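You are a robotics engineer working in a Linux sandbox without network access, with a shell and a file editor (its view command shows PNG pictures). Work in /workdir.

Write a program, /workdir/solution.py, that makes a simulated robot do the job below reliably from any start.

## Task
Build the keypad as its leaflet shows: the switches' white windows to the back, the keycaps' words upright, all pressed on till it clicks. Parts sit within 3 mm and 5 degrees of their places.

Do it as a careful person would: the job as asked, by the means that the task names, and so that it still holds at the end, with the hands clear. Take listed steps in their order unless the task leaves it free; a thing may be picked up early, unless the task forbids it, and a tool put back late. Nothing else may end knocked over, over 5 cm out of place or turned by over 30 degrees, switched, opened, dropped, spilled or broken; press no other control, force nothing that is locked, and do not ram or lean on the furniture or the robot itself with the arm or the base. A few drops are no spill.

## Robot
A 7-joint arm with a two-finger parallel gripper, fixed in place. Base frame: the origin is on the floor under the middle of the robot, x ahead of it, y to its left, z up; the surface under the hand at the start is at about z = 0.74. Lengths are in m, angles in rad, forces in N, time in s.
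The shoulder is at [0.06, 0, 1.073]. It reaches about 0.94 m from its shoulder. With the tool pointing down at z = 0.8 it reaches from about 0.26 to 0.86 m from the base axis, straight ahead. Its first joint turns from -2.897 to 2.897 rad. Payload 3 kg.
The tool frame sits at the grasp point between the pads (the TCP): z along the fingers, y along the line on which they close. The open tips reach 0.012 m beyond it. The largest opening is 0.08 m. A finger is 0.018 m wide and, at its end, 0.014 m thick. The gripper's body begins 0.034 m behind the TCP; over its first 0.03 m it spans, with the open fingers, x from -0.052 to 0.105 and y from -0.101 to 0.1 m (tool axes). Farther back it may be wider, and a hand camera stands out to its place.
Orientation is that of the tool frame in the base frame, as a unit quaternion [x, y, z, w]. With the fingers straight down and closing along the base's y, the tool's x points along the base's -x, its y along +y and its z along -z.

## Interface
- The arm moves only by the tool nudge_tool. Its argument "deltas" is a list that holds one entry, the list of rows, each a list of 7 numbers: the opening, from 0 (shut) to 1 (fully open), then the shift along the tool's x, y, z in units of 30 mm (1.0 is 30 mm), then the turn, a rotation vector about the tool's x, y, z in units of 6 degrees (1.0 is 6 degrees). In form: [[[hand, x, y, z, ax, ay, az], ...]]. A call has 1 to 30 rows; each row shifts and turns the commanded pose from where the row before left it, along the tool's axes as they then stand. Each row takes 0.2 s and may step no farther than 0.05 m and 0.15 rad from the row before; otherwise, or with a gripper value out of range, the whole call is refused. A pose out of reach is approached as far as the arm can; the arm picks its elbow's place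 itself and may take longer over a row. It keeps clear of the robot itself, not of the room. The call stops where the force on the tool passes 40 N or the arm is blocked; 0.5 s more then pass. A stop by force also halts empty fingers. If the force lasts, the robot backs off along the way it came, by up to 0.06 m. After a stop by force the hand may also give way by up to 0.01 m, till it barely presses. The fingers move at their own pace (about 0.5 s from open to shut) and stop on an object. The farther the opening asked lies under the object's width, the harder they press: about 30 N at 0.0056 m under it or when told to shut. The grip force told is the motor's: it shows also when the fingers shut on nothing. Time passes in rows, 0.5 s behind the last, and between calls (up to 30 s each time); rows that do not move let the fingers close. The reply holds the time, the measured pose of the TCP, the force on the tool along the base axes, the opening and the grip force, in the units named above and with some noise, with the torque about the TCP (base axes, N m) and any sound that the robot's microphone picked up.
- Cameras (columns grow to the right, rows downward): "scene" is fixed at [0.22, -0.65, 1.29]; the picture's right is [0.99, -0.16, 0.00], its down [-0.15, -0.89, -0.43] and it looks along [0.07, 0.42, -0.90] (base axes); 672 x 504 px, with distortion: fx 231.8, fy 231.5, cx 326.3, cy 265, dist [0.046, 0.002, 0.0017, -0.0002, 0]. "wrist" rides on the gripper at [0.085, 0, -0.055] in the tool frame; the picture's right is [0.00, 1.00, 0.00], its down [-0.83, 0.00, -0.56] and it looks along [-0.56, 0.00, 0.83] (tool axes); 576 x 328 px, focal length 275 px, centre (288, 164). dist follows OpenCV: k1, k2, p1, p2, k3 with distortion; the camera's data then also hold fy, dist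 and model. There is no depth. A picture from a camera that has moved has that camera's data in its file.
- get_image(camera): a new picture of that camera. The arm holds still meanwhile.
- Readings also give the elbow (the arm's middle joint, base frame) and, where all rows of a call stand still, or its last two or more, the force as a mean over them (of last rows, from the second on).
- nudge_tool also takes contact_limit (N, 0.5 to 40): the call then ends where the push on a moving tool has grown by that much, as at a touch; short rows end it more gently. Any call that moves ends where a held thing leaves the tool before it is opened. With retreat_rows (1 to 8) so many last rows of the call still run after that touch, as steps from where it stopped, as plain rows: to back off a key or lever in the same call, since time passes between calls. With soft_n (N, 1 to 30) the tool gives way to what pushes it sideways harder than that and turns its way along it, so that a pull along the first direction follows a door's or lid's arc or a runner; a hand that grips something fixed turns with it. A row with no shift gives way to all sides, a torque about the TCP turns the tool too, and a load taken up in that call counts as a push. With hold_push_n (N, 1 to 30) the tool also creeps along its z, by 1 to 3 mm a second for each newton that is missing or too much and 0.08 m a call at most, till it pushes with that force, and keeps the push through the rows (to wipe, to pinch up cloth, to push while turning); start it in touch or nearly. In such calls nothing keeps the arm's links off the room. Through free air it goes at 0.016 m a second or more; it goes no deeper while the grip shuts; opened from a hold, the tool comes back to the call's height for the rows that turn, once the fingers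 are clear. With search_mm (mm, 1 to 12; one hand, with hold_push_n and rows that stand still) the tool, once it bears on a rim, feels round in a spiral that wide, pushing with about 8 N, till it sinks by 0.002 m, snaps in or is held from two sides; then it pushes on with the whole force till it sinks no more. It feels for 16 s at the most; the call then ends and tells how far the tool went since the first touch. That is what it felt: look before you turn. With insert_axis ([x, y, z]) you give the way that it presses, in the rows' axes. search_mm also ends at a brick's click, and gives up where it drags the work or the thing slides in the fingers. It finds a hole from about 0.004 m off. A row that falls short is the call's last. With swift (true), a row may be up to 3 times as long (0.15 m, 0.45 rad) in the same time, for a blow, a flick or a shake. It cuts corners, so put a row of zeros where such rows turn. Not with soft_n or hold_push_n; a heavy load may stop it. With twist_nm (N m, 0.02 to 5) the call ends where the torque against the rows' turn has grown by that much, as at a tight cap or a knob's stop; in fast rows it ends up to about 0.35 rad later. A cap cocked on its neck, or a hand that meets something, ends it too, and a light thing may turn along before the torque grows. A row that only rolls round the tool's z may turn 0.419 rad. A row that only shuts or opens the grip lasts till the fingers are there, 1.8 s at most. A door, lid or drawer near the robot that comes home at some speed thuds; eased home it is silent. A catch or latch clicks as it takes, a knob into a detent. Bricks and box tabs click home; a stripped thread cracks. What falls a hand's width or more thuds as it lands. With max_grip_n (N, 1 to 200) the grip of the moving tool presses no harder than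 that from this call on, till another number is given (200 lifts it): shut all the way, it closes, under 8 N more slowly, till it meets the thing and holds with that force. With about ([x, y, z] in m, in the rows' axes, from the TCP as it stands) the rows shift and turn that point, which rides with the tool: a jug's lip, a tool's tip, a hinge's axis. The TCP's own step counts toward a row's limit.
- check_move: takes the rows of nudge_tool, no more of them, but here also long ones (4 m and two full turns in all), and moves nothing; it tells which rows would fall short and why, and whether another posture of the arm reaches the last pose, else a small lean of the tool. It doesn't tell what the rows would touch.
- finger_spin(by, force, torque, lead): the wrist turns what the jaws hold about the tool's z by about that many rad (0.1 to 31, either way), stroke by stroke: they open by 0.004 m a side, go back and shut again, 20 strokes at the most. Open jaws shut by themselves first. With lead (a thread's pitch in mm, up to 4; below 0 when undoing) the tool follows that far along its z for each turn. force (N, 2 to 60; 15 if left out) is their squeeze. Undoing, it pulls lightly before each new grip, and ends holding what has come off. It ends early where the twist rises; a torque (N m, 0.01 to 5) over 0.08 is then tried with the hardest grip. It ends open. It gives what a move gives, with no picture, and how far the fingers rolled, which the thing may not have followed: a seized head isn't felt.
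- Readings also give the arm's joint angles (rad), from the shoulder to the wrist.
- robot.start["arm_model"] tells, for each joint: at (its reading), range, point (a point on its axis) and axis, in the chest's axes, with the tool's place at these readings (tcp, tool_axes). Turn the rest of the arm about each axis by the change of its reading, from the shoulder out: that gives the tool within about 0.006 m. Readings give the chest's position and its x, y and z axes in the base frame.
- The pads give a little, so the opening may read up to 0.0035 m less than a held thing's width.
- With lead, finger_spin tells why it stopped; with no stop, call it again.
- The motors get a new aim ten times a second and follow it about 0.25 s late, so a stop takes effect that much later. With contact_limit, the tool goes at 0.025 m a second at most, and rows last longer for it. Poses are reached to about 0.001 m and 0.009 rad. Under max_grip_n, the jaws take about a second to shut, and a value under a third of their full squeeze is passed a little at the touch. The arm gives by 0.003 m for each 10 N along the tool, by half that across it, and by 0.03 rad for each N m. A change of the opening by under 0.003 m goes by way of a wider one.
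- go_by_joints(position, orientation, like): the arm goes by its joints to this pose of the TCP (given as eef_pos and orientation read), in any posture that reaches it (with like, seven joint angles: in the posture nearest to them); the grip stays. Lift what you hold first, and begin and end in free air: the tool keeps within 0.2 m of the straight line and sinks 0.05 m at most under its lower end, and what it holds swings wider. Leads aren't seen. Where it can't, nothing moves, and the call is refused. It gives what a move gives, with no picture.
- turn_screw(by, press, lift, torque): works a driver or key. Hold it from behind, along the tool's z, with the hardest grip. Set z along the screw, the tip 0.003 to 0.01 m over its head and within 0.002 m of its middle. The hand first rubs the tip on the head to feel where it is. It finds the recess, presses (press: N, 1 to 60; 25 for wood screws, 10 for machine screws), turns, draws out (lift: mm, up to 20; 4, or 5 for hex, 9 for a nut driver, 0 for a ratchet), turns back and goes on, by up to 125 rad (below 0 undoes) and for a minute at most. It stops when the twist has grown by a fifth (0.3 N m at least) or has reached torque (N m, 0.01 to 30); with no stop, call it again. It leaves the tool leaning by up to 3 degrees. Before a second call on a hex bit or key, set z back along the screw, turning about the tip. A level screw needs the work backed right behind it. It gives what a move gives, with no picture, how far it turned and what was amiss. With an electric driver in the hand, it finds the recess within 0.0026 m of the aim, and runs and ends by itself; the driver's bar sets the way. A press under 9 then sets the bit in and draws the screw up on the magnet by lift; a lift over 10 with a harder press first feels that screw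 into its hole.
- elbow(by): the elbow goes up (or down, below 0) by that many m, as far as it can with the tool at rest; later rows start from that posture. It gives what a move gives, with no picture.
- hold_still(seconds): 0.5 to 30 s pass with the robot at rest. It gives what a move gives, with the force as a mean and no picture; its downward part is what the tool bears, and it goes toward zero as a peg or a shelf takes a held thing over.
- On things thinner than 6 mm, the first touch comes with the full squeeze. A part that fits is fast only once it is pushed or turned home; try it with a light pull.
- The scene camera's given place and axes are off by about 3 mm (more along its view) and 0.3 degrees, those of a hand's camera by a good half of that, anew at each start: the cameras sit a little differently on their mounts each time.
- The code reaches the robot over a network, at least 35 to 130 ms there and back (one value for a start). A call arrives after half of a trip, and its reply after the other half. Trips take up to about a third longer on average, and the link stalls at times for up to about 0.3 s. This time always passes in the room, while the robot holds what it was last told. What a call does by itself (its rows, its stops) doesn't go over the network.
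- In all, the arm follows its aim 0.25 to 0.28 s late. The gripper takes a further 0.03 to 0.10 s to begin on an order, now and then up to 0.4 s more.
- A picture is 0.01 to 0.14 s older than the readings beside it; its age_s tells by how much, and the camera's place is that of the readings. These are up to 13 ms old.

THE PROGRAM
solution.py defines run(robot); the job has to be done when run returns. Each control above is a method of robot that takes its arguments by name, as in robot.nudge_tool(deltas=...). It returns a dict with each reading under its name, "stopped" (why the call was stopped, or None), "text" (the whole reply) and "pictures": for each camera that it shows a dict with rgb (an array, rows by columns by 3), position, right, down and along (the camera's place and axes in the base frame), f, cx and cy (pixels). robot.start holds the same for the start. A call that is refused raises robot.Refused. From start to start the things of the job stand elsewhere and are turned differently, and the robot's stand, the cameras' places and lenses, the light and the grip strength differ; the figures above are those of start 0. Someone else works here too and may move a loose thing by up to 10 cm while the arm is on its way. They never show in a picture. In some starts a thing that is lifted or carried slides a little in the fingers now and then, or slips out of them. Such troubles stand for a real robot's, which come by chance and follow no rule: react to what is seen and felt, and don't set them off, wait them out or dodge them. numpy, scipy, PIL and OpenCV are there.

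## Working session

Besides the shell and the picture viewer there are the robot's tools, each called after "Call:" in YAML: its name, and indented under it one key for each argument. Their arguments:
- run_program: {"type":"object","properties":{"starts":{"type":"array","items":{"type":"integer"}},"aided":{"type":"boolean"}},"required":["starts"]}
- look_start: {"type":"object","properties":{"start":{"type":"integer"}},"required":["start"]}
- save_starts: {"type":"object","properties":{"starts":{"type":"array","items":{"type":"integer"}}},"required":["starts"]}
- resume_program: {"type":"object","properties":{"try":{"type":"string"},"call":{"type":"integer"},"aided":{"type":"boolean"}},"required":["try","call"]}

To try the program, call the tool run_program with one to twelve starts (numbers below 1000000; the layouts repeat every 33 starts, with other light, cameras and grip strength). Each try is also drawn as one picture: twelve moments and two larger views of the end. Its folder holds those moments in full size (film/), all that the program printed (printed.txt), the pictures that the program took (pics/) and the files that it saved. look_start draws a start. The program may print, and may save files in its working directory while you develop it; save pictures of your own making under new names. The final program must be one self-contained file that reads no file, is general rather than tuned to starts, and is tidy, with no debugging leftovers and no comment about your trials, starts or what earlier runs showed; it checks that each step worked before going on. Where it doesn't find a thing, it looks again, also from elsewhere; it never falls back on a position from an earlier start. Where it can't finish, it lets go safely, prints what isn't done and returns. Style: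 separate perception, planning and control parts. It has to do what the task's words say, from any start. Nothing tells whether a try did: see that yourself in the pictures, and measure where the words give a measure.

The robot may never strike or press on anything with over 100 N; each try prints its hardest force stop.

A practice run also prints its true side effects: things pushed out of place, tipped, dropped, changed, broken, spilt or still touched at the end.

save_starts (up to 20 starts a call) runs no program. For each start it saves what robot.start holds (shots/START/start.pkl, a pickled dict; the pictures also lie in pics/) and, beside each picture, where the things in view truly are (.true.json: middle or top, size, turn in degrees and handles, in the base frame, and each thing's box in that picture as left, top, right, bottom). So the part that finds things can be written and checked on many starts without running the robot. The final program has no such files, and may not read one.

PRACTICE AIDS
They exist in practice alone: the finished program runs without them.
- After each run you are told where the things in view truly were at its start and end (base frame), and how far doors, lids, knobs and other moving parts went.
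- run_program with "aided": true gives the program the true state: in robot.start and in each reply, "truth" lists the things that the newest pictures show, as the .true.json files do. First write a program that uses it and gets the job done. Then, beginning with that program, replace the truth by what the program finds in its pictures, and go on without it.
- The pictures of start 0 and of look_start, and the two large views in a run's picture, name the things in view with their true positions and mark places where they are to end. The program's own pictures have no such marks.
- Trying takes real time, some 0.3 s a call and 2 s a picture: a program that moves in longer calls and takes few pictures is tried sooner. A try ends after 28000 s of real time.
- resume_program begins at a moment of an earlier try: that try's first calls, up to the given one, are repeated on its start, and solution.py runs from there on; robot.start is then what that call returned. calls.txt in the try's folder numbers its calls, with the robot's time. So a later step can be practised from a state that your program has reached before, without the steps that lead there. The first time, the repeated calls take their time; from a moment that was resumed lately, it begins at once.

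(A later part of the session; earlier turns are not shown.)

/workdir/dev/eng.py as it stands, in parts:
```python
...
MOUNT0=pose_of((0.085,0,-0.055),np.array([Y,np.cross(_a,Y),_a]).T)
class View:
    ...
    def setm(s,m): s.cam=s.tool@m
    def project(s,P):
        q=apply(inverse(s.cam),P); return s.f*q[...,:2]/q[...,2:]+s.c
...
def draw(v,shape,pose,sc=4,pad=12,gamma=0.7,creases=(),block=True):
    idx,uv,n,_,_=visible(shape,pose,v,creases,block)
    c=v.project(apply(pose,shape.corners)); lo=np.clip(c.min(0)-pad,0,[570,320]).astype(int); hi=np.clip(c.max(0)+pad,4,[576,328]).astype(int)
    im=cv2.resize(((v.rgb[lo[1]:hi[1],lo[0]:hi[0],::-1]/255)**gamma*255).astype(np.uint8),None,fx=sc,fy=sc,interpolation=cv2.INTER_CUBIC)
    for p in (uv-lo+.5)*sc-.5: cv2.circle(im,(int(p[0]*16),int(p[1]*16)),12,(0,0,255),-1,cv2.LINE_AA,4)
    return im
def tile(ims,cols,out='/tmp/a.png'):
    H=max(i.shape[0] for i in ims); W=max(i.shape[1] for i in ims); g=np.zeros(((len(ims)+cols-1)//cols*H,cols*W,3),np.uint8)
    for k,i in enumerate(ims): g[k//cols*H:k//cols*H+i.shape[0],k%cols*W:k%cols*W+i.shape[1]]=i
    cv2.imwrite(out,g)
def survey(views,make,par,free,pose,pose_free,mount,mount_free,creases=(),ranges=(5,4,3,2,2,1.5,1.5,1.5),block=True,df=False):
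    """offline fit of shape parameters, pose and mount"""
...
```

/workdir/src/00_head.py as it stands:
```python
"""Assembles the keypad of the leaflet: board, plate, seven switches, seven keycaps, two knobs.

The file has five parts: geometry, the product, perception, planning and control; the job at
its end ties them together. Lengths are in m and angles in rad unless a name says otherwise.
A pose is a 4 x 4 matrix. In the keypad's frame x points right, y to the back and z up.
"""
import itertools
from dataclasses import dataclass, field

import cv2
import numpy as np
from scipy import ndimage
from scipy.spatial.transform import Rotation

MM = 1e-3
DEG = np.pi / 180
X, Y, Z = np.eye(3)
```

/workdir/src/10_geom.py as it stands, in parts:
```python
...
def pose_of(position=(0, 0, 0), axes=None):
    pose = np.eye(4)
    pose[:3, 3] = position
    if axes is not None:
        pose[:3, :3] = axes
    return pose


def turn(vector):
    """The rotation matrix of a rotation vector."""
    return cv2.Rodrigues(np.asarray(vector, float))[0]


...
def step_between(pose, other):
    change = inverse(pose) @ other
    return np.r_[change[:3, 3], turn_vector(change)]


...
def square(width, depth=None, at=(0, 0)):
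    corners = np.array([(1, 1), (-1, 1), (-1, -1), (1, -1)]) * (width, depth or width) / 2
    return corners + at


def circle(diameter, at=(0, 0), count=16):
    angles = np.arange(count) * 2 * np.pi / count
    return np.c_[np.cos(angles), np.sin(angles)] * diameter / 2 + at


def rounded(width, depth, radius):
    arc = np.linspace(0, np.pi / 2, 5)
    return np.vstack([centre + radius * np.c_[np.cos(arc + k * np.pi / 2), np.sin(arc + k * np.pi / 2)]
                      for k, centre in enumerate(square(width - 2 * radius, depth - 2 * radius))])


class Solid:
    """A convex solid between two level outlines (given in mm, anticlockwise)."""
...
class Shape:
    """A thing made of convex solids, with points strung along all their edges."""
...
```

```bash
cd /workdir/dev; cat > meas2.py <<'E'
from eng import *
log=pickle.load(open('/workdir/runs/010_start23/log.pkl','rb'))
V=[View(p) for n,p,r,t in log]
def board(p):
    S=[Solid('green',square(p['L'],p['W']),-p['T'],0)]
    for x,y in ((p['x1'],p['y1']),(p['x1'],-p['y1']),(p['x2'],p['y2']),(p['x2'],-p['y2'])): S.append(Solid('hole',circle(p['d'],(x,y)),0))
    for x,y in [(p['kf']+p['pitch']*i,-p['ky']) for i in range(4)]+[(p['kb']+p['pitch']*i,p['ky']) for i in range(3)]:
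        S.append(Solid('hole',circle(p['kd'],(x,y)),0))
        S.append(Solid('gold',circle(p['gd'],(x+p['g1x'],y+p['g1y'])),0)); S.append(Solid('gold',circle(p['gd'],(x+p['g2x'],y+p['g2y'])),0))
    for s in (1,-1):
        S.append(Solid('enc',square(p['ew'],p['ed'],(p['ex'],s*p['ey'])),0,p['eh'])); S.append(Solid('shaft',circle(p['sd'],(p['ex'],s*p['ey'])),p['eh'],p['sh']))
    return Shape(S,1.2)
bp=dict(L=150,W=58,T=1.6,x1=-69.5,y1=19,x2=69.5,y2=23,d=4.4,kf=-55,kb=-44,pitch=22,ky=16,kd=4.4,gd=2.8,g1x=-3.8,g1y=3.8,g2x=2.5,g2y=5,ew=12,ed=12,ex=48,ey=16,eh=6,sd=6,sh=22)
pose=pose_of((0.431,0.068,0.7425),turn(Z*-18*DEG))
vb=V[13:22]
bp,pose,m=survey(vb,board,bp,[],pose,range(6),MOUNT0,range(6),ranges=(10,8,6,5,4,3,3))
bp,pose,m=survey(vb,board,bp,list(bp),pose,range(6),m,range(6),ranges=(3,3,2,2,1.5,1.5))
for v in vb:
    p2=survey([v],board,bp,[],pose,range(6),m,[],ranges=(1.5,1.5))[1]
tile([draw(V[i],board(bp),pose,2.5) for i in (13,15,16,19,20,21)],2)
pickle.dump((bp,pose,m),open('/tmp/board.pkl','wb'))
E
python3 meas2.py
```

```text
n 8572 med 0.411 in 0.64 f 275.1 {}
 pose [430.95  67.85 745.95] yaw -18.11 tilt 1.13 mount [-0.32 -0.18 -1.94  5.69 -2.28  2.16] sd [0.01 0.01 0.03 0.25 0.14 0.22 0.04 0.05 0.02 0.21 0.19 0.15]
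n 9438 med 0.159 in 0.89 f 275.1 {'L': '149.96(0.04)', 'W': '58.15(0.02)', 'T': '0.00(0.01)', 'x1': '-69.00(0.03)', 'y1': '19.02(0.02)', 'x2': '69.01(0.04)', 'y2': '22.93(0.03)', 'd': '4.49(0.02)', 'kf': '-54.02(0.02)', 'kb': '-42.97(0.02)', 'pitch': '22.00(0.01)', 'ky': '16.02(0.01)', 'kd': '4.86(0.02)', 'gd': '2.22(0.01)', 'g1x': '-3.81(0.02)', 'g1y': '3.79(0.01)', 'g2x': '2.51(0.02)', 'g2y': '4.99(0.01)', 'ew': '11.89(0.04)', 'ed': '11.78(0.04)', 'ex': '45.93(0.02)', 'ey': '16.02(0.02)', 'eh': '5.55(0.03)', 'sd': '5.91(0.03)', 'sh': '23.61(0.11)'}
 pose [430.46  68.07 746.12] yaw -18.11 tilt 1.15 mount [-0.55  0.27 -1.55  6.89 -0.9   1.83] sd [0.01 0.01 0.02 0.2  0.12 0.2  0.04 0.04 0.04 0.19 0.19 0.13]
n 921 med 0.097 in 0.88 f 275.1 {}
 pose [430.4   68.16 745.99] yaw -18.05 tilt 1.10 mount [-0.55  0.27 -1.55  6.89 -0.9   1.83] sd [0.02 0.05 0.05 0.7  0.58 0.55]
n 1052 med 0.106 in 0.85 f 275.1 {}
 pose [430.48  67.98 746.17] yaw -18.10 tilt 1.17 mount [-0.55  0.27 -1.55  6.89 -0.9   1.83] sd [0.02 0.02 0.04 0.81 0.62 0.44]
n 1033 med 0.114 in 0.9 f 275.1 {}
 pose [430.34  68.12 746.17] yaw -18.06 tilt 1.15 mount [-0.55  0.27 -1.55  6.89 -0.9   1.83] sd [0.02 0.04 0.02 0.43 0.37 0.62]
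n 1081 med 0.133 in 0.88 f 275.1 {}
 pose [429.76  67.73 746.65] yaw -18.03 tilt 1.00 mount [-0.55  0.27 -1.55  6.89 -0.9   1.83] sd [0.05 0.02 0.04 0.63 0.39 0.27]
n 1085 med 0.09 in 0.94 f 275.1 {}
 pose [430.3   68.08 746.12] yaw -18.10 tilt 1.15 mount [-0.55  0.27 -1.55  6.89 -0.9   1.83] sd [0.04 0.01 0.04 0.77 0.45 0.22]
n 1086 med 0.102 in 0.92 f 275.1 {}
 pose [430.57  68.16 746.17] yaw -18.10 tilt 1.18 mount [-0.55  0.27 -1.55  6.89 -0.9   1.83] sd [0.04 0.01 0.04 0.86 0.49 0.24]
n 1095 med 0.094 in 0.93 f 275.1 {}
 pose [430.33  68.   746.28] yaw -18.10 tilt 1.21 mount [-0.55  0.27 -1.55  6.89 -0.9   1.83] sd [0.02 0.03 0.06 1.01 0.71 0.32]
n 1052 med 0.111 in 0.91 f 275.1 {}
 pose [430.55  68.15 746.26] yaw -18.15 tilt 1.25 mount [-0.55  0.27 -1.55  6.89 -0.9   1.83] sd [0.01 0.02 0.03 0.72 0.6  0.38]
n 1033 med 0.106 in 0.92 f 275.1 {}
 pose [430.46  68.07 745.97] yaw -18.11 tilt 1.22 mount [-0.55  0.27 -1.55  6.89 -0.9   1.83] sd [0.02 0.04 0.02 0.42 0.33 0.57]
```

View /tmp/a.png

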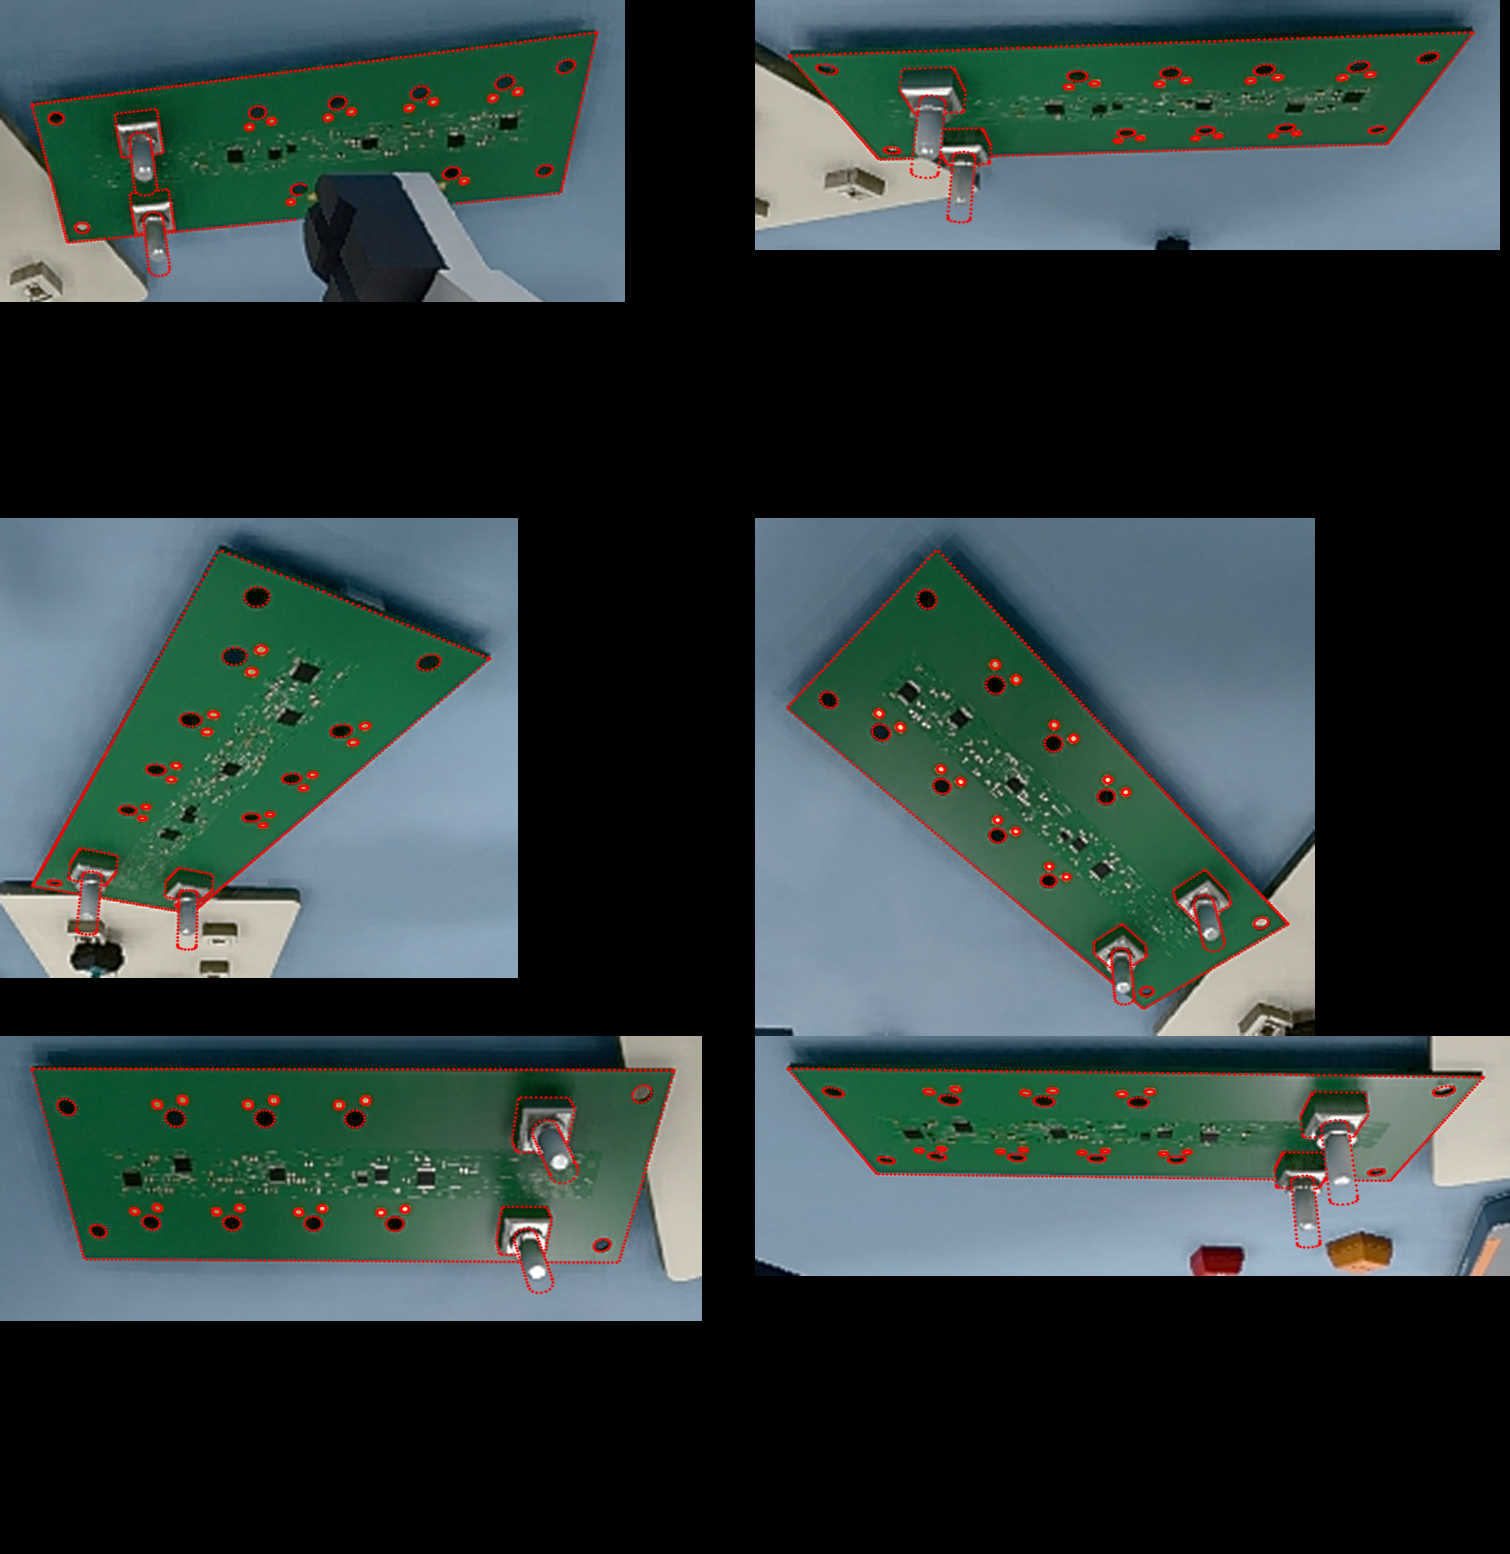

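```bash
cd /workdir/dev; cat > meas3.py <<'E'
from eng import *
log=pickle.load(open('/workdir/runs/010_start23/log.pkl','rb'))
V=[View(p) for n,p,r,t in log]
m=pickle.load(open('/tmp/board.pkl','rb'))[2]
def base(p):
    S=[Solid('base',rounded(p['L'],p['W'],p['r']),0),Solid('orange',square(p['sl'],p['sw'],(0,p['sy'])),p['sh'])]
    for x,y in ((-69,19),(-69,-19),(69,23),(69,-23)):
        S+=[Solid('brass',circle(p['d1'],(x,y),12),0,p['h1']),Solid('stud',circle(p['d2'],(x,y),12),p['h1'],p['h2']-p['c']),Solid('stud',circle(p['d2'],(x,y),12),p['h2']-p['c'],p['h2'],circle(p['d3'],(x,y),12))]
    return Shape(S,1.5)
par=dict(L=164,W=72,r=8,sl=138,sw=4.5,sy=-33,sh=.2,d1=6.5,h1=7,d2=3.5,h2=19,d3=2,c=2)
pose=pose_of((0.534,-0.104,0.75),turn(Z*-90*DEG))
vb=V[:13]
par,pose,_=survey(vb,base,par,[],pose,[0,1,2,5],m,[],ranges=(12,10,8,6,5,4,3))
par,pose,_=survey(vb,base,par,list(par),pose,[0,1,2,5],m,[],ranges=(3,2,2,1.5,1.5,1.5))
survey(vb,base,par,[],pose,[0,1,2,5],m,range(6),ranges=(1.5,1.5,1.5))
for v in V: v.setm(m)
ims=[draw(V[i],base(par),pose,2.5) for i in (0,10)]; bpose=pose
def plate(p):
    S=[Solid('plate',square(p['L'],p['W']),0)]
    for x,y in ((-69,19),(-69,-19),(69,23),(69,-23)): S.append(Solid('hole',circle(p['d'],(x,y)),0.02))
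    for x,y in [(-54+22*i,-16) for i in range(4)]+[(-43+22*i,16) for i in range(3)]: S.append(Solid('hole',square(p['a'],p['b'],(x,y)),0.02))
    for s in (1,-1): S.append(Solid('hole',square(p['ea'],p['eb'],(46,16*s)),0.02))
    return Shape(S,1.2)
pp=dict(L=150,W=58,d=4.4,a=13.2,b=13.2,ea=13.2,eb=13.2)
pose=pose_of((0.732,-0.1,0.757),turn(Z*-89*DEG)); vp=V[22:30]
pp,pose,_=survey(vp,plate,pp,[],pose,range(6),m,[],ranges=(5,4,3,2))
pp,pose,_=survey(vp,plate,pp,list(pp),pose,range(6),m,[],ranges=(2,2,1.5,1.5))
print('plate in base',np.round(step_between(bpose,pose)*1e3,1))
ims+=[draw(V[i],plate(pp),pose,3,pad=20) for i in (22,25,26,24)]
tile(ims,2); pickle.dump(bpose,open('/tmp/bpose.pkl','wb'))
def crop(v,c,h=34,sc=5,g=.55):
    u=v.project(np.array(c)).astype(int); im=v.rgb[max(0,u[1]-h):u[1]+h,max(0,u[0]-h):u[0]+h,::-1][::-1,::-1]
    return cv2.resize(((im/255)**g*255).astype(np.uint8),None,fx=sc,fy=sc,interpolation=cv2.INTER_CUBIC)
for i in (30,48,55): print([x for x in log[i][3] if x['name']==log[i][0]])
tile([crop(V[i],(0.395,-0.124,0.749)) for i in range(30,37)]+[crop(V[i],(0.72,-0.231,0.748)) for i in (22,24,26)]+[crop(V[i],(0.426,-0.061,0.745),g=.8) for i in (55,56,58,61,64)],5,'/tmp/b.png')
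E
python3 meas3.py
```

```text
n 9412 med 1.375 in 0.3 f 275.1 {}
 pose [ 540.57 -105.3   755.09] yaw -85.86 tilt 0.00 mount [-0.55  0.27 -1.55  6.89 -0.9   1.83] sd [0.01 0.01 0.02 0.21]
n 9298 med 0.64 in 0.38 f 275.1 {'L': '161.53(0.04)', 'W': '71.03(0.07)', 'r': '6.15(0.19)', 'sl': '138.27(0.52)', 'sw': '2.96(0.05)', 'sy': '-32.80(0.05)', 'sh': '0.97(0.06)', 'd1': '4.93(0.05)', 'h1': '8.74(0.06)', 'd2': '4.45(0.05)', 'h2': '19.77(0.08)', 'd3': '1.73(0.12)', 'c': '2.97(0.14)'}
 pose [ 540.91 -105.36  754.34] yaw -86.07 tilt 0.00 mount [-0.55  0.27 -1.55  6.89 -0.9   1.83] sd [0.01 0.02 0.03 0.26]
n 9291 med 0.633 in 0.4 f 275.1 {}
 pose [ 541.01 -105.22  754.21] yaw -86.22 tilt 0.00 mount [ 0.25  0.47 -1.56  8.31 -4.58  0.99] sd [0.02 0.02 0.04 0.88 0.15 0.09 0.05 0.39 0.73 0.7 ]
n 6439 med 0.413 in 0.69 f 275.1 {}
 pose [731.39 -99.86 756.37] yaw -88.75 tilt 1.05 mount [-0.55  0.27 -1.55  6.89 -0.9   1.83] sd [0.01 0.01 0.01 0.3  0.17 0.15]
n 6722 med 0.171 in 0.89 f 275.1 {'L': '150.26(0.02)', 'W': '58.08(0.02)', 'd': '4.49(0.02)', 'a': '14.07(0.01)', 'b': '13.99(0.02)', 'ea': '14.01(0.03)', 'eb': '14.00(0.03)'}
 pose [731.49 -99.74 756.61] yaw -88.80 tilt 0.12 mount [-0.55  0.27 -1.55  6.89 -0.9   1.83] sd [0.01 0.01 0.01 0.32 0.15 0.14]
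plate in base [  7.4 190.5   2.3   2.2  -0.1 -47.6]
[{'name': 'key switch', 'centre': [0.688, 0.163, 0.749], 'size': [0.016, 0.016, 0.019], 'yaw': -104.0, 'tilt': 0, 'foot_top_z': [0.74, 0.759]}, {'name': 'key switch', 'centre': [0.459, 0.205, 0.749], 'size': [0.016, 0.016, 0.019], 'yaw': 67.0, 'tilt': 0, 'foot_top_z': [0.74, 0.759]}, {'name': 'key switch', 'centre': [0.395, -0.124, 0.749], 'size': [0.016, 0.016, 0.019], 'yaw': 30.0, 'tilt': 0, 'foot_top_z': [0.74, 0.759]}, {'name': 'key switch', 'centre': [0.548, 0.037, 0.755], 'size': [0.016, 0.016, 0.019], 'yaw': -133.0, 'tilt': 0, 'foot_top_z': [0.746, 0.765]}, {'name': 'key switch', 'centre': [0.643, 0.182, 0.749], 'size': [0.016, 0.016, 0.019], 'yaw': 64.0, 'tilt': 0, 'foot_top_z': [0.74, 0.759]}, {'name': 'key switch', 'centre': [0.62, 0.071, 0.754], 'size': [0.016, 0.016, 0.019], 'yaw': -134.0, 'tilt': 140, 'foot_top_z': [0.742, 0.766]}, {'name': 'key switch', 'centre': [0.775, 0.101, 0.749], 'size': [0.016, 0.016, 0.019], 'yaw': -163.0, 'tilt': 0, 'foot_top_z': [0.74, 0.759]}]
[{'name': 'knurled knob', 'centre': [0.72, -0.231, 0.748], 'size': [0.02, 0.02, 0.016], 'yaw': -128.0, 'tilt': 0, 'foot_top_z': [0.74, 0.756]}, {'name': 'knurled knob', 'centre': [0.562, -0.302, 0.754], 'size': [0.02, 0.02, 0.016], 'yaw': -147.0, 'tilt': 0, 'foot_top_z': [0.746, 0.762]}]
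[{'name': 'red keycap', 'centre': [0.426, -0.061, 0.745], 'size': [0.018, 0.018, 0.011], 'yaw': 62.0, 'tilt': 0, 'foot_top_z': [0.74, 0.751]}]
```

View /tmp/a.png

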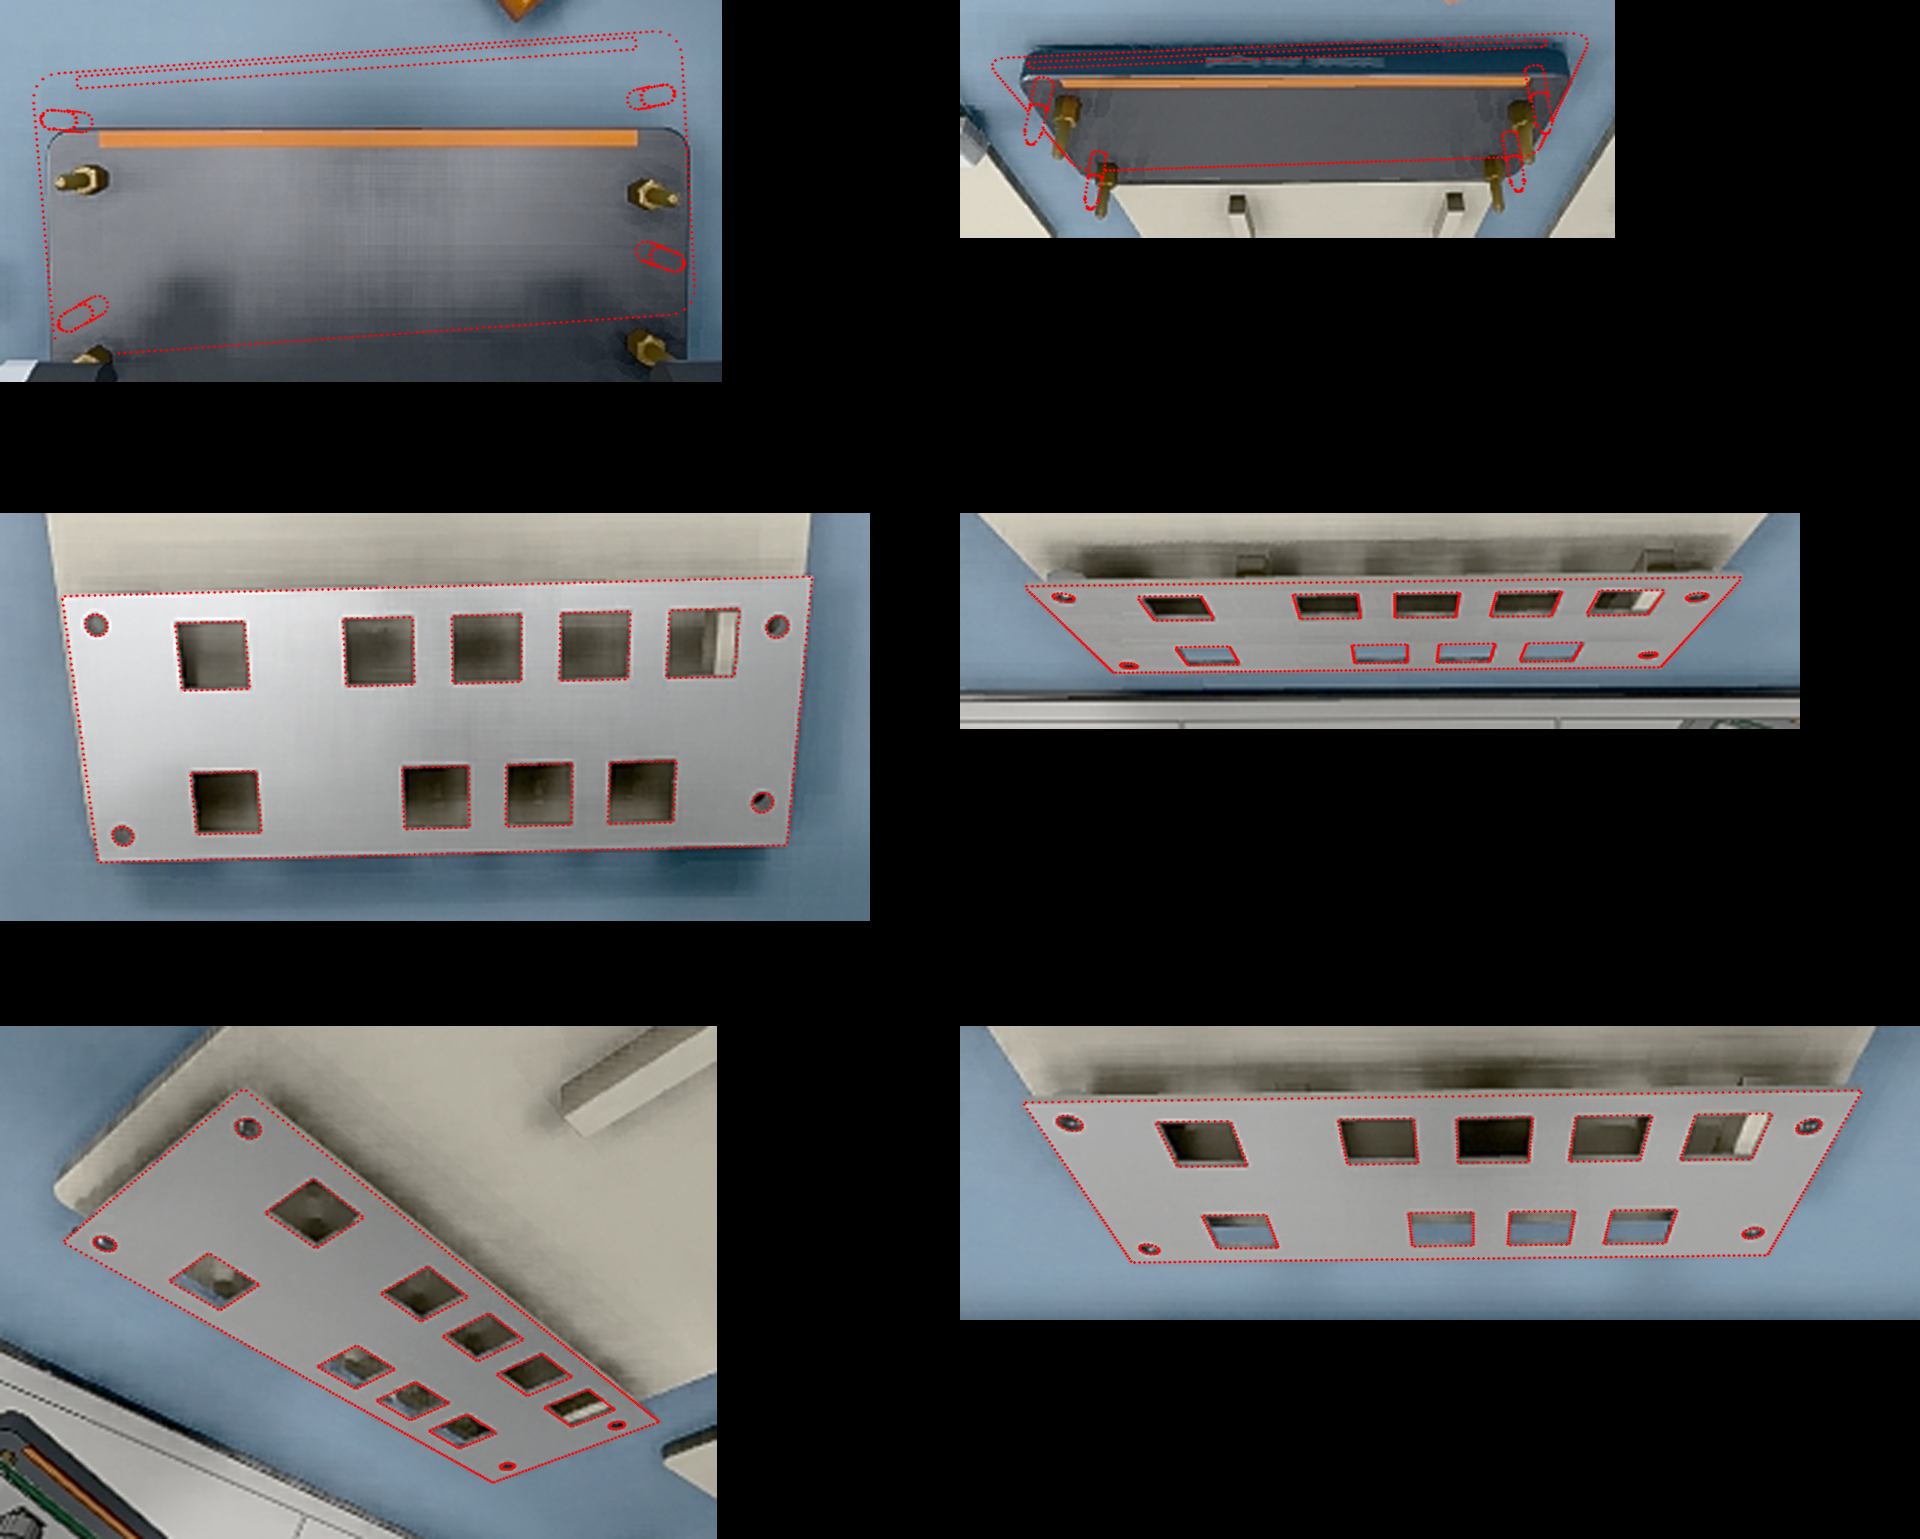

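View /tmp/b.png

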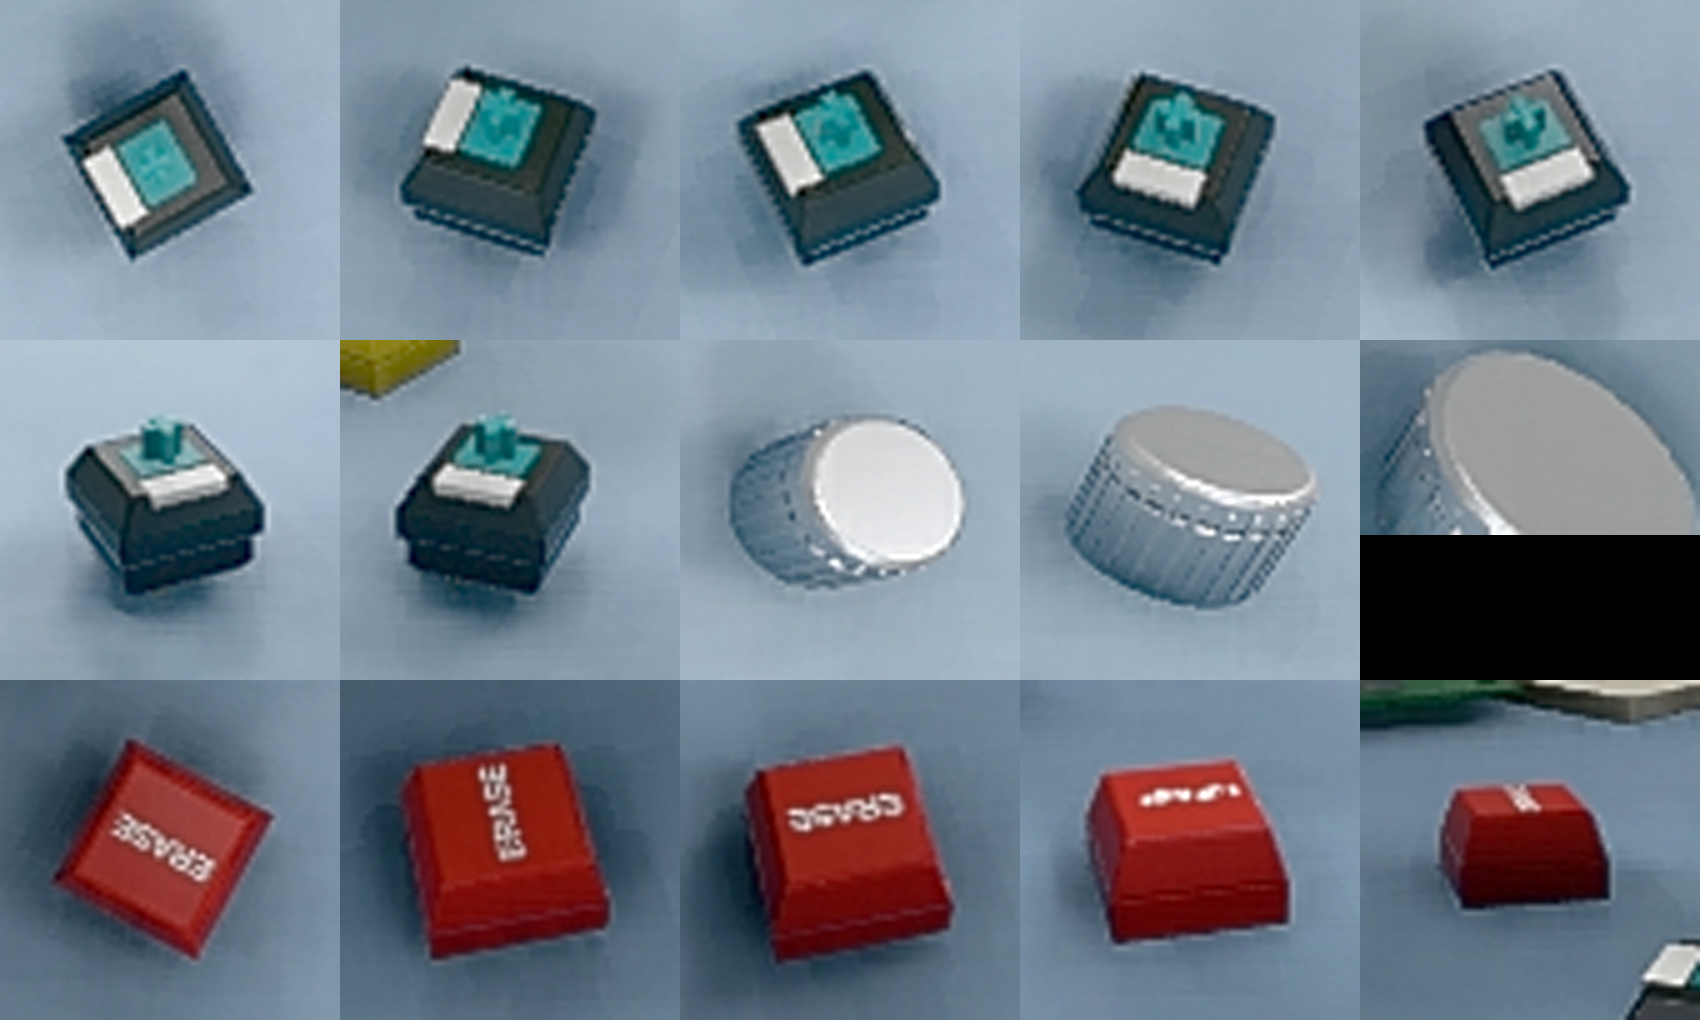

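```bash
cd /workdir && ls && ls src dev runs && cat src/00_head.py src/10_geom.py
```

```text
dev
pics
runs
shots
solution.py
src
start0
dev:
__pycache__
crops.py
eng.py
lib0.py
m.py
meas2.py
meas3.py
meas_base.py
ortho.py

runs:
002_start1
005_start25
006_start25
007_start25
008_start19
008_start25
009_start25
010_start23

src:
00_head.py
10_geom.py
"""Assembles the keypad of the leaflet: board, plate, seven switches, seven keycaps, two knobs.

The file has five parts: geometry, the product, perception, planning and control; the job at
its end ties them together. Lengths are in m and angles in rad unless a name says otherwise.
A pose is a 4 x 4 matrix. In the keypad's frame x points right, y to the back and z up.
"""
import itertools
from dataclasses import dataclass, field

import cv2
import numpy as np
from scipy import ndimage
from scipy.spatial.transform import Rotation

MM = 1e-3
DEG = np.pi / 180
X, Y, Z = np.eye(3)


# ======================================================================================
# Geometry
# ======================================================================================

def pose_of(position=(0, 0, 0), axes=None):
    pose = np.eye(4)
    pose[:3, 3] = position
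    if axes is not None:
        pose[:3, :3] = axes
    return pose


def turn(vector):
    """The rotation matrix of a rotation vector."""
    return cv2.Rodrigues(np.asarray(vector, float))[0]


def turn_vector(axes):
    return Rotation.from_matrix(axes[:3, :3]).as_rotvec()


def inverse(pose):
    return pose_of(-pose[:3, :3].T @ pose[:3, 3], pose[:3, :3].T)


def apply(pose, points):
    return np.asarray(points) @ pose[:3, :3].T + pose[:3, 3]


def shifted(pose, offset):
    return pose_of(pose[:3, 3] + offset, pose[:3, :3])


def stepped(pose, step):
    """The pose after a shift step[:3] and a turn step[3:] in its own axes."""
    return pose @ pose_of(step[:3], turn(step[3:]))


def step_between(pose, other):
    change = inverse(pose) @ other
    return np.r_[change[:3, 3], turn_vector(change)]


def unit(vector):
    return vector / (np.linalg.norm(vector, axis=-1, keepdims=True) + 1e-12)


def heading(vector):
    return np.arctan2(vector[1], vector[0])


def tilt_of(pose):
    return np.arccos(np.clip(pose[2, 2], -1, 1))


def square(width, depth=None, at=(0, 0)):
    corners = np.array([(1, 1), (-1, 1), (-1, -1), (1, -1)]) * (width, depth or width) / 2
    return corners + at


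def circle(diameter, at=(0, 0), count=16):
    angles = np.arange(count) * 2 * np.pi / count
    return np.c_[np.cos(angles), np.sin(angles)] * diameter / 2 + at


def rounded(width, depth, radius):
    arc = np.linspace(0, np.pi / 2, 5)
    return np.vstack([centre + radius * np.c_[np.cos(arc + k * np.pi / 2), np.sin(arc + k * np.pi / 2)]
                      for k, centre in enumerate(square(width - 2 * radius, depth - 2 * radius))])


class Solid:
    """A convex solid between two level outlines (given in mm, anticlockwise)."""

    def __init__(self, material, outline, bottom, top=None, top_outline=None):
        self.material = material
        self.flat = top is None
        top = bottom + 0.02 if self.flat else top
        top_outline = outline if top_outline is None else top_outline
        count = len(outline)
        low = np.c_[outline, np.full(count, bottom)] * MM
        high = np.c_[top_outline, np.full(count, top)] * MM
        self.corners = np.vstack([low, high])
        normals = np.vstack([unit(np.cross(np.roll(low, -1, 0) - low, high - low)), -Z, Z])
        self.planes = np.c_[normals, -(normals * np.vstack([low, low[0], high[0]])).sum(1)]
        self.edges = []                   # from, to, the two faces, whether it is a mere facet line
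        for i in range(count):
            j = (i + 1) % count
            self.edges.append((high[i], high[j], i, count + 1, False))
            if not self.flat:
                self.edges.append((low[i], low[j], i, count, False))
                self.edges.append((low[j], high[j], i, j, count > 6))


class Shape:
    """A thing made of convex solids, with points strung along all their edges."""

    def __init__(self, solids, spacing=1.0):
        self.solids = solids
        self.materials = np.array([solid.material for solid in solids] + ["outside"])
        self.corners = np.vstack([solid.corners for solid in solids])
        self.planes = np.vstack([solid.planes for solid in solids])
        self.first_face = np.cumsum([0] + [len(solid.planes) for solid in solids])[:-1]
        rows = []
        for solid, first in zip(solids, self.first_face):
            for start, end, face, other, facet in solid.edges:
                count = max(1, int(np.linalg.norm(end - start) / (spacing * MM) + 0.37))
                rows += [(*(start + (end - start) * (k + 0.5) / count), *unit(end - start),
                          first + face, first + other, facet) for k in range(count)]
        rows = np.array(rows)
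        self.points, self.tangents = rows[:, :3], rows[:, 3:6]
        self.faces, self.facet = rows[:, 6:8].astype(int), rows[:, 8] > 0

    def cast(self, eye, rays):
        """For rays from eye: how far they get, and which solid they meet there (-1: none)."""
        slope = rays @ self.planes[:, :3].T
        reach = -(self.planes[:, :3] @ eye + self.planes[:, 3]) / np.where(slope == 0, 1e-12, slope)
        enter = np.maximum.reduceat(np.where(slope < 0, reach, 0), self.first_face, axis=1)
        leave = np.minimum.reduceat(np.where(slope >= 0, reach, np.inf), self.first_face, axis=1)
        depth = np.where(enter < leave, enter, np.inf)
        nearest = depth.min(1)
        return nearest, np.where(np.isfinite(nearest), depth.argmin(1), -1)

    def clearance(self, points):
        """A lower bound on each point's distance from the shape; below 0 inside it."""
        height = points @ self.planes[:, :3].T + self.planes[:, 3]
        return np.maximum.reduceat(height, self.first_face, axis=1).min(1)
```

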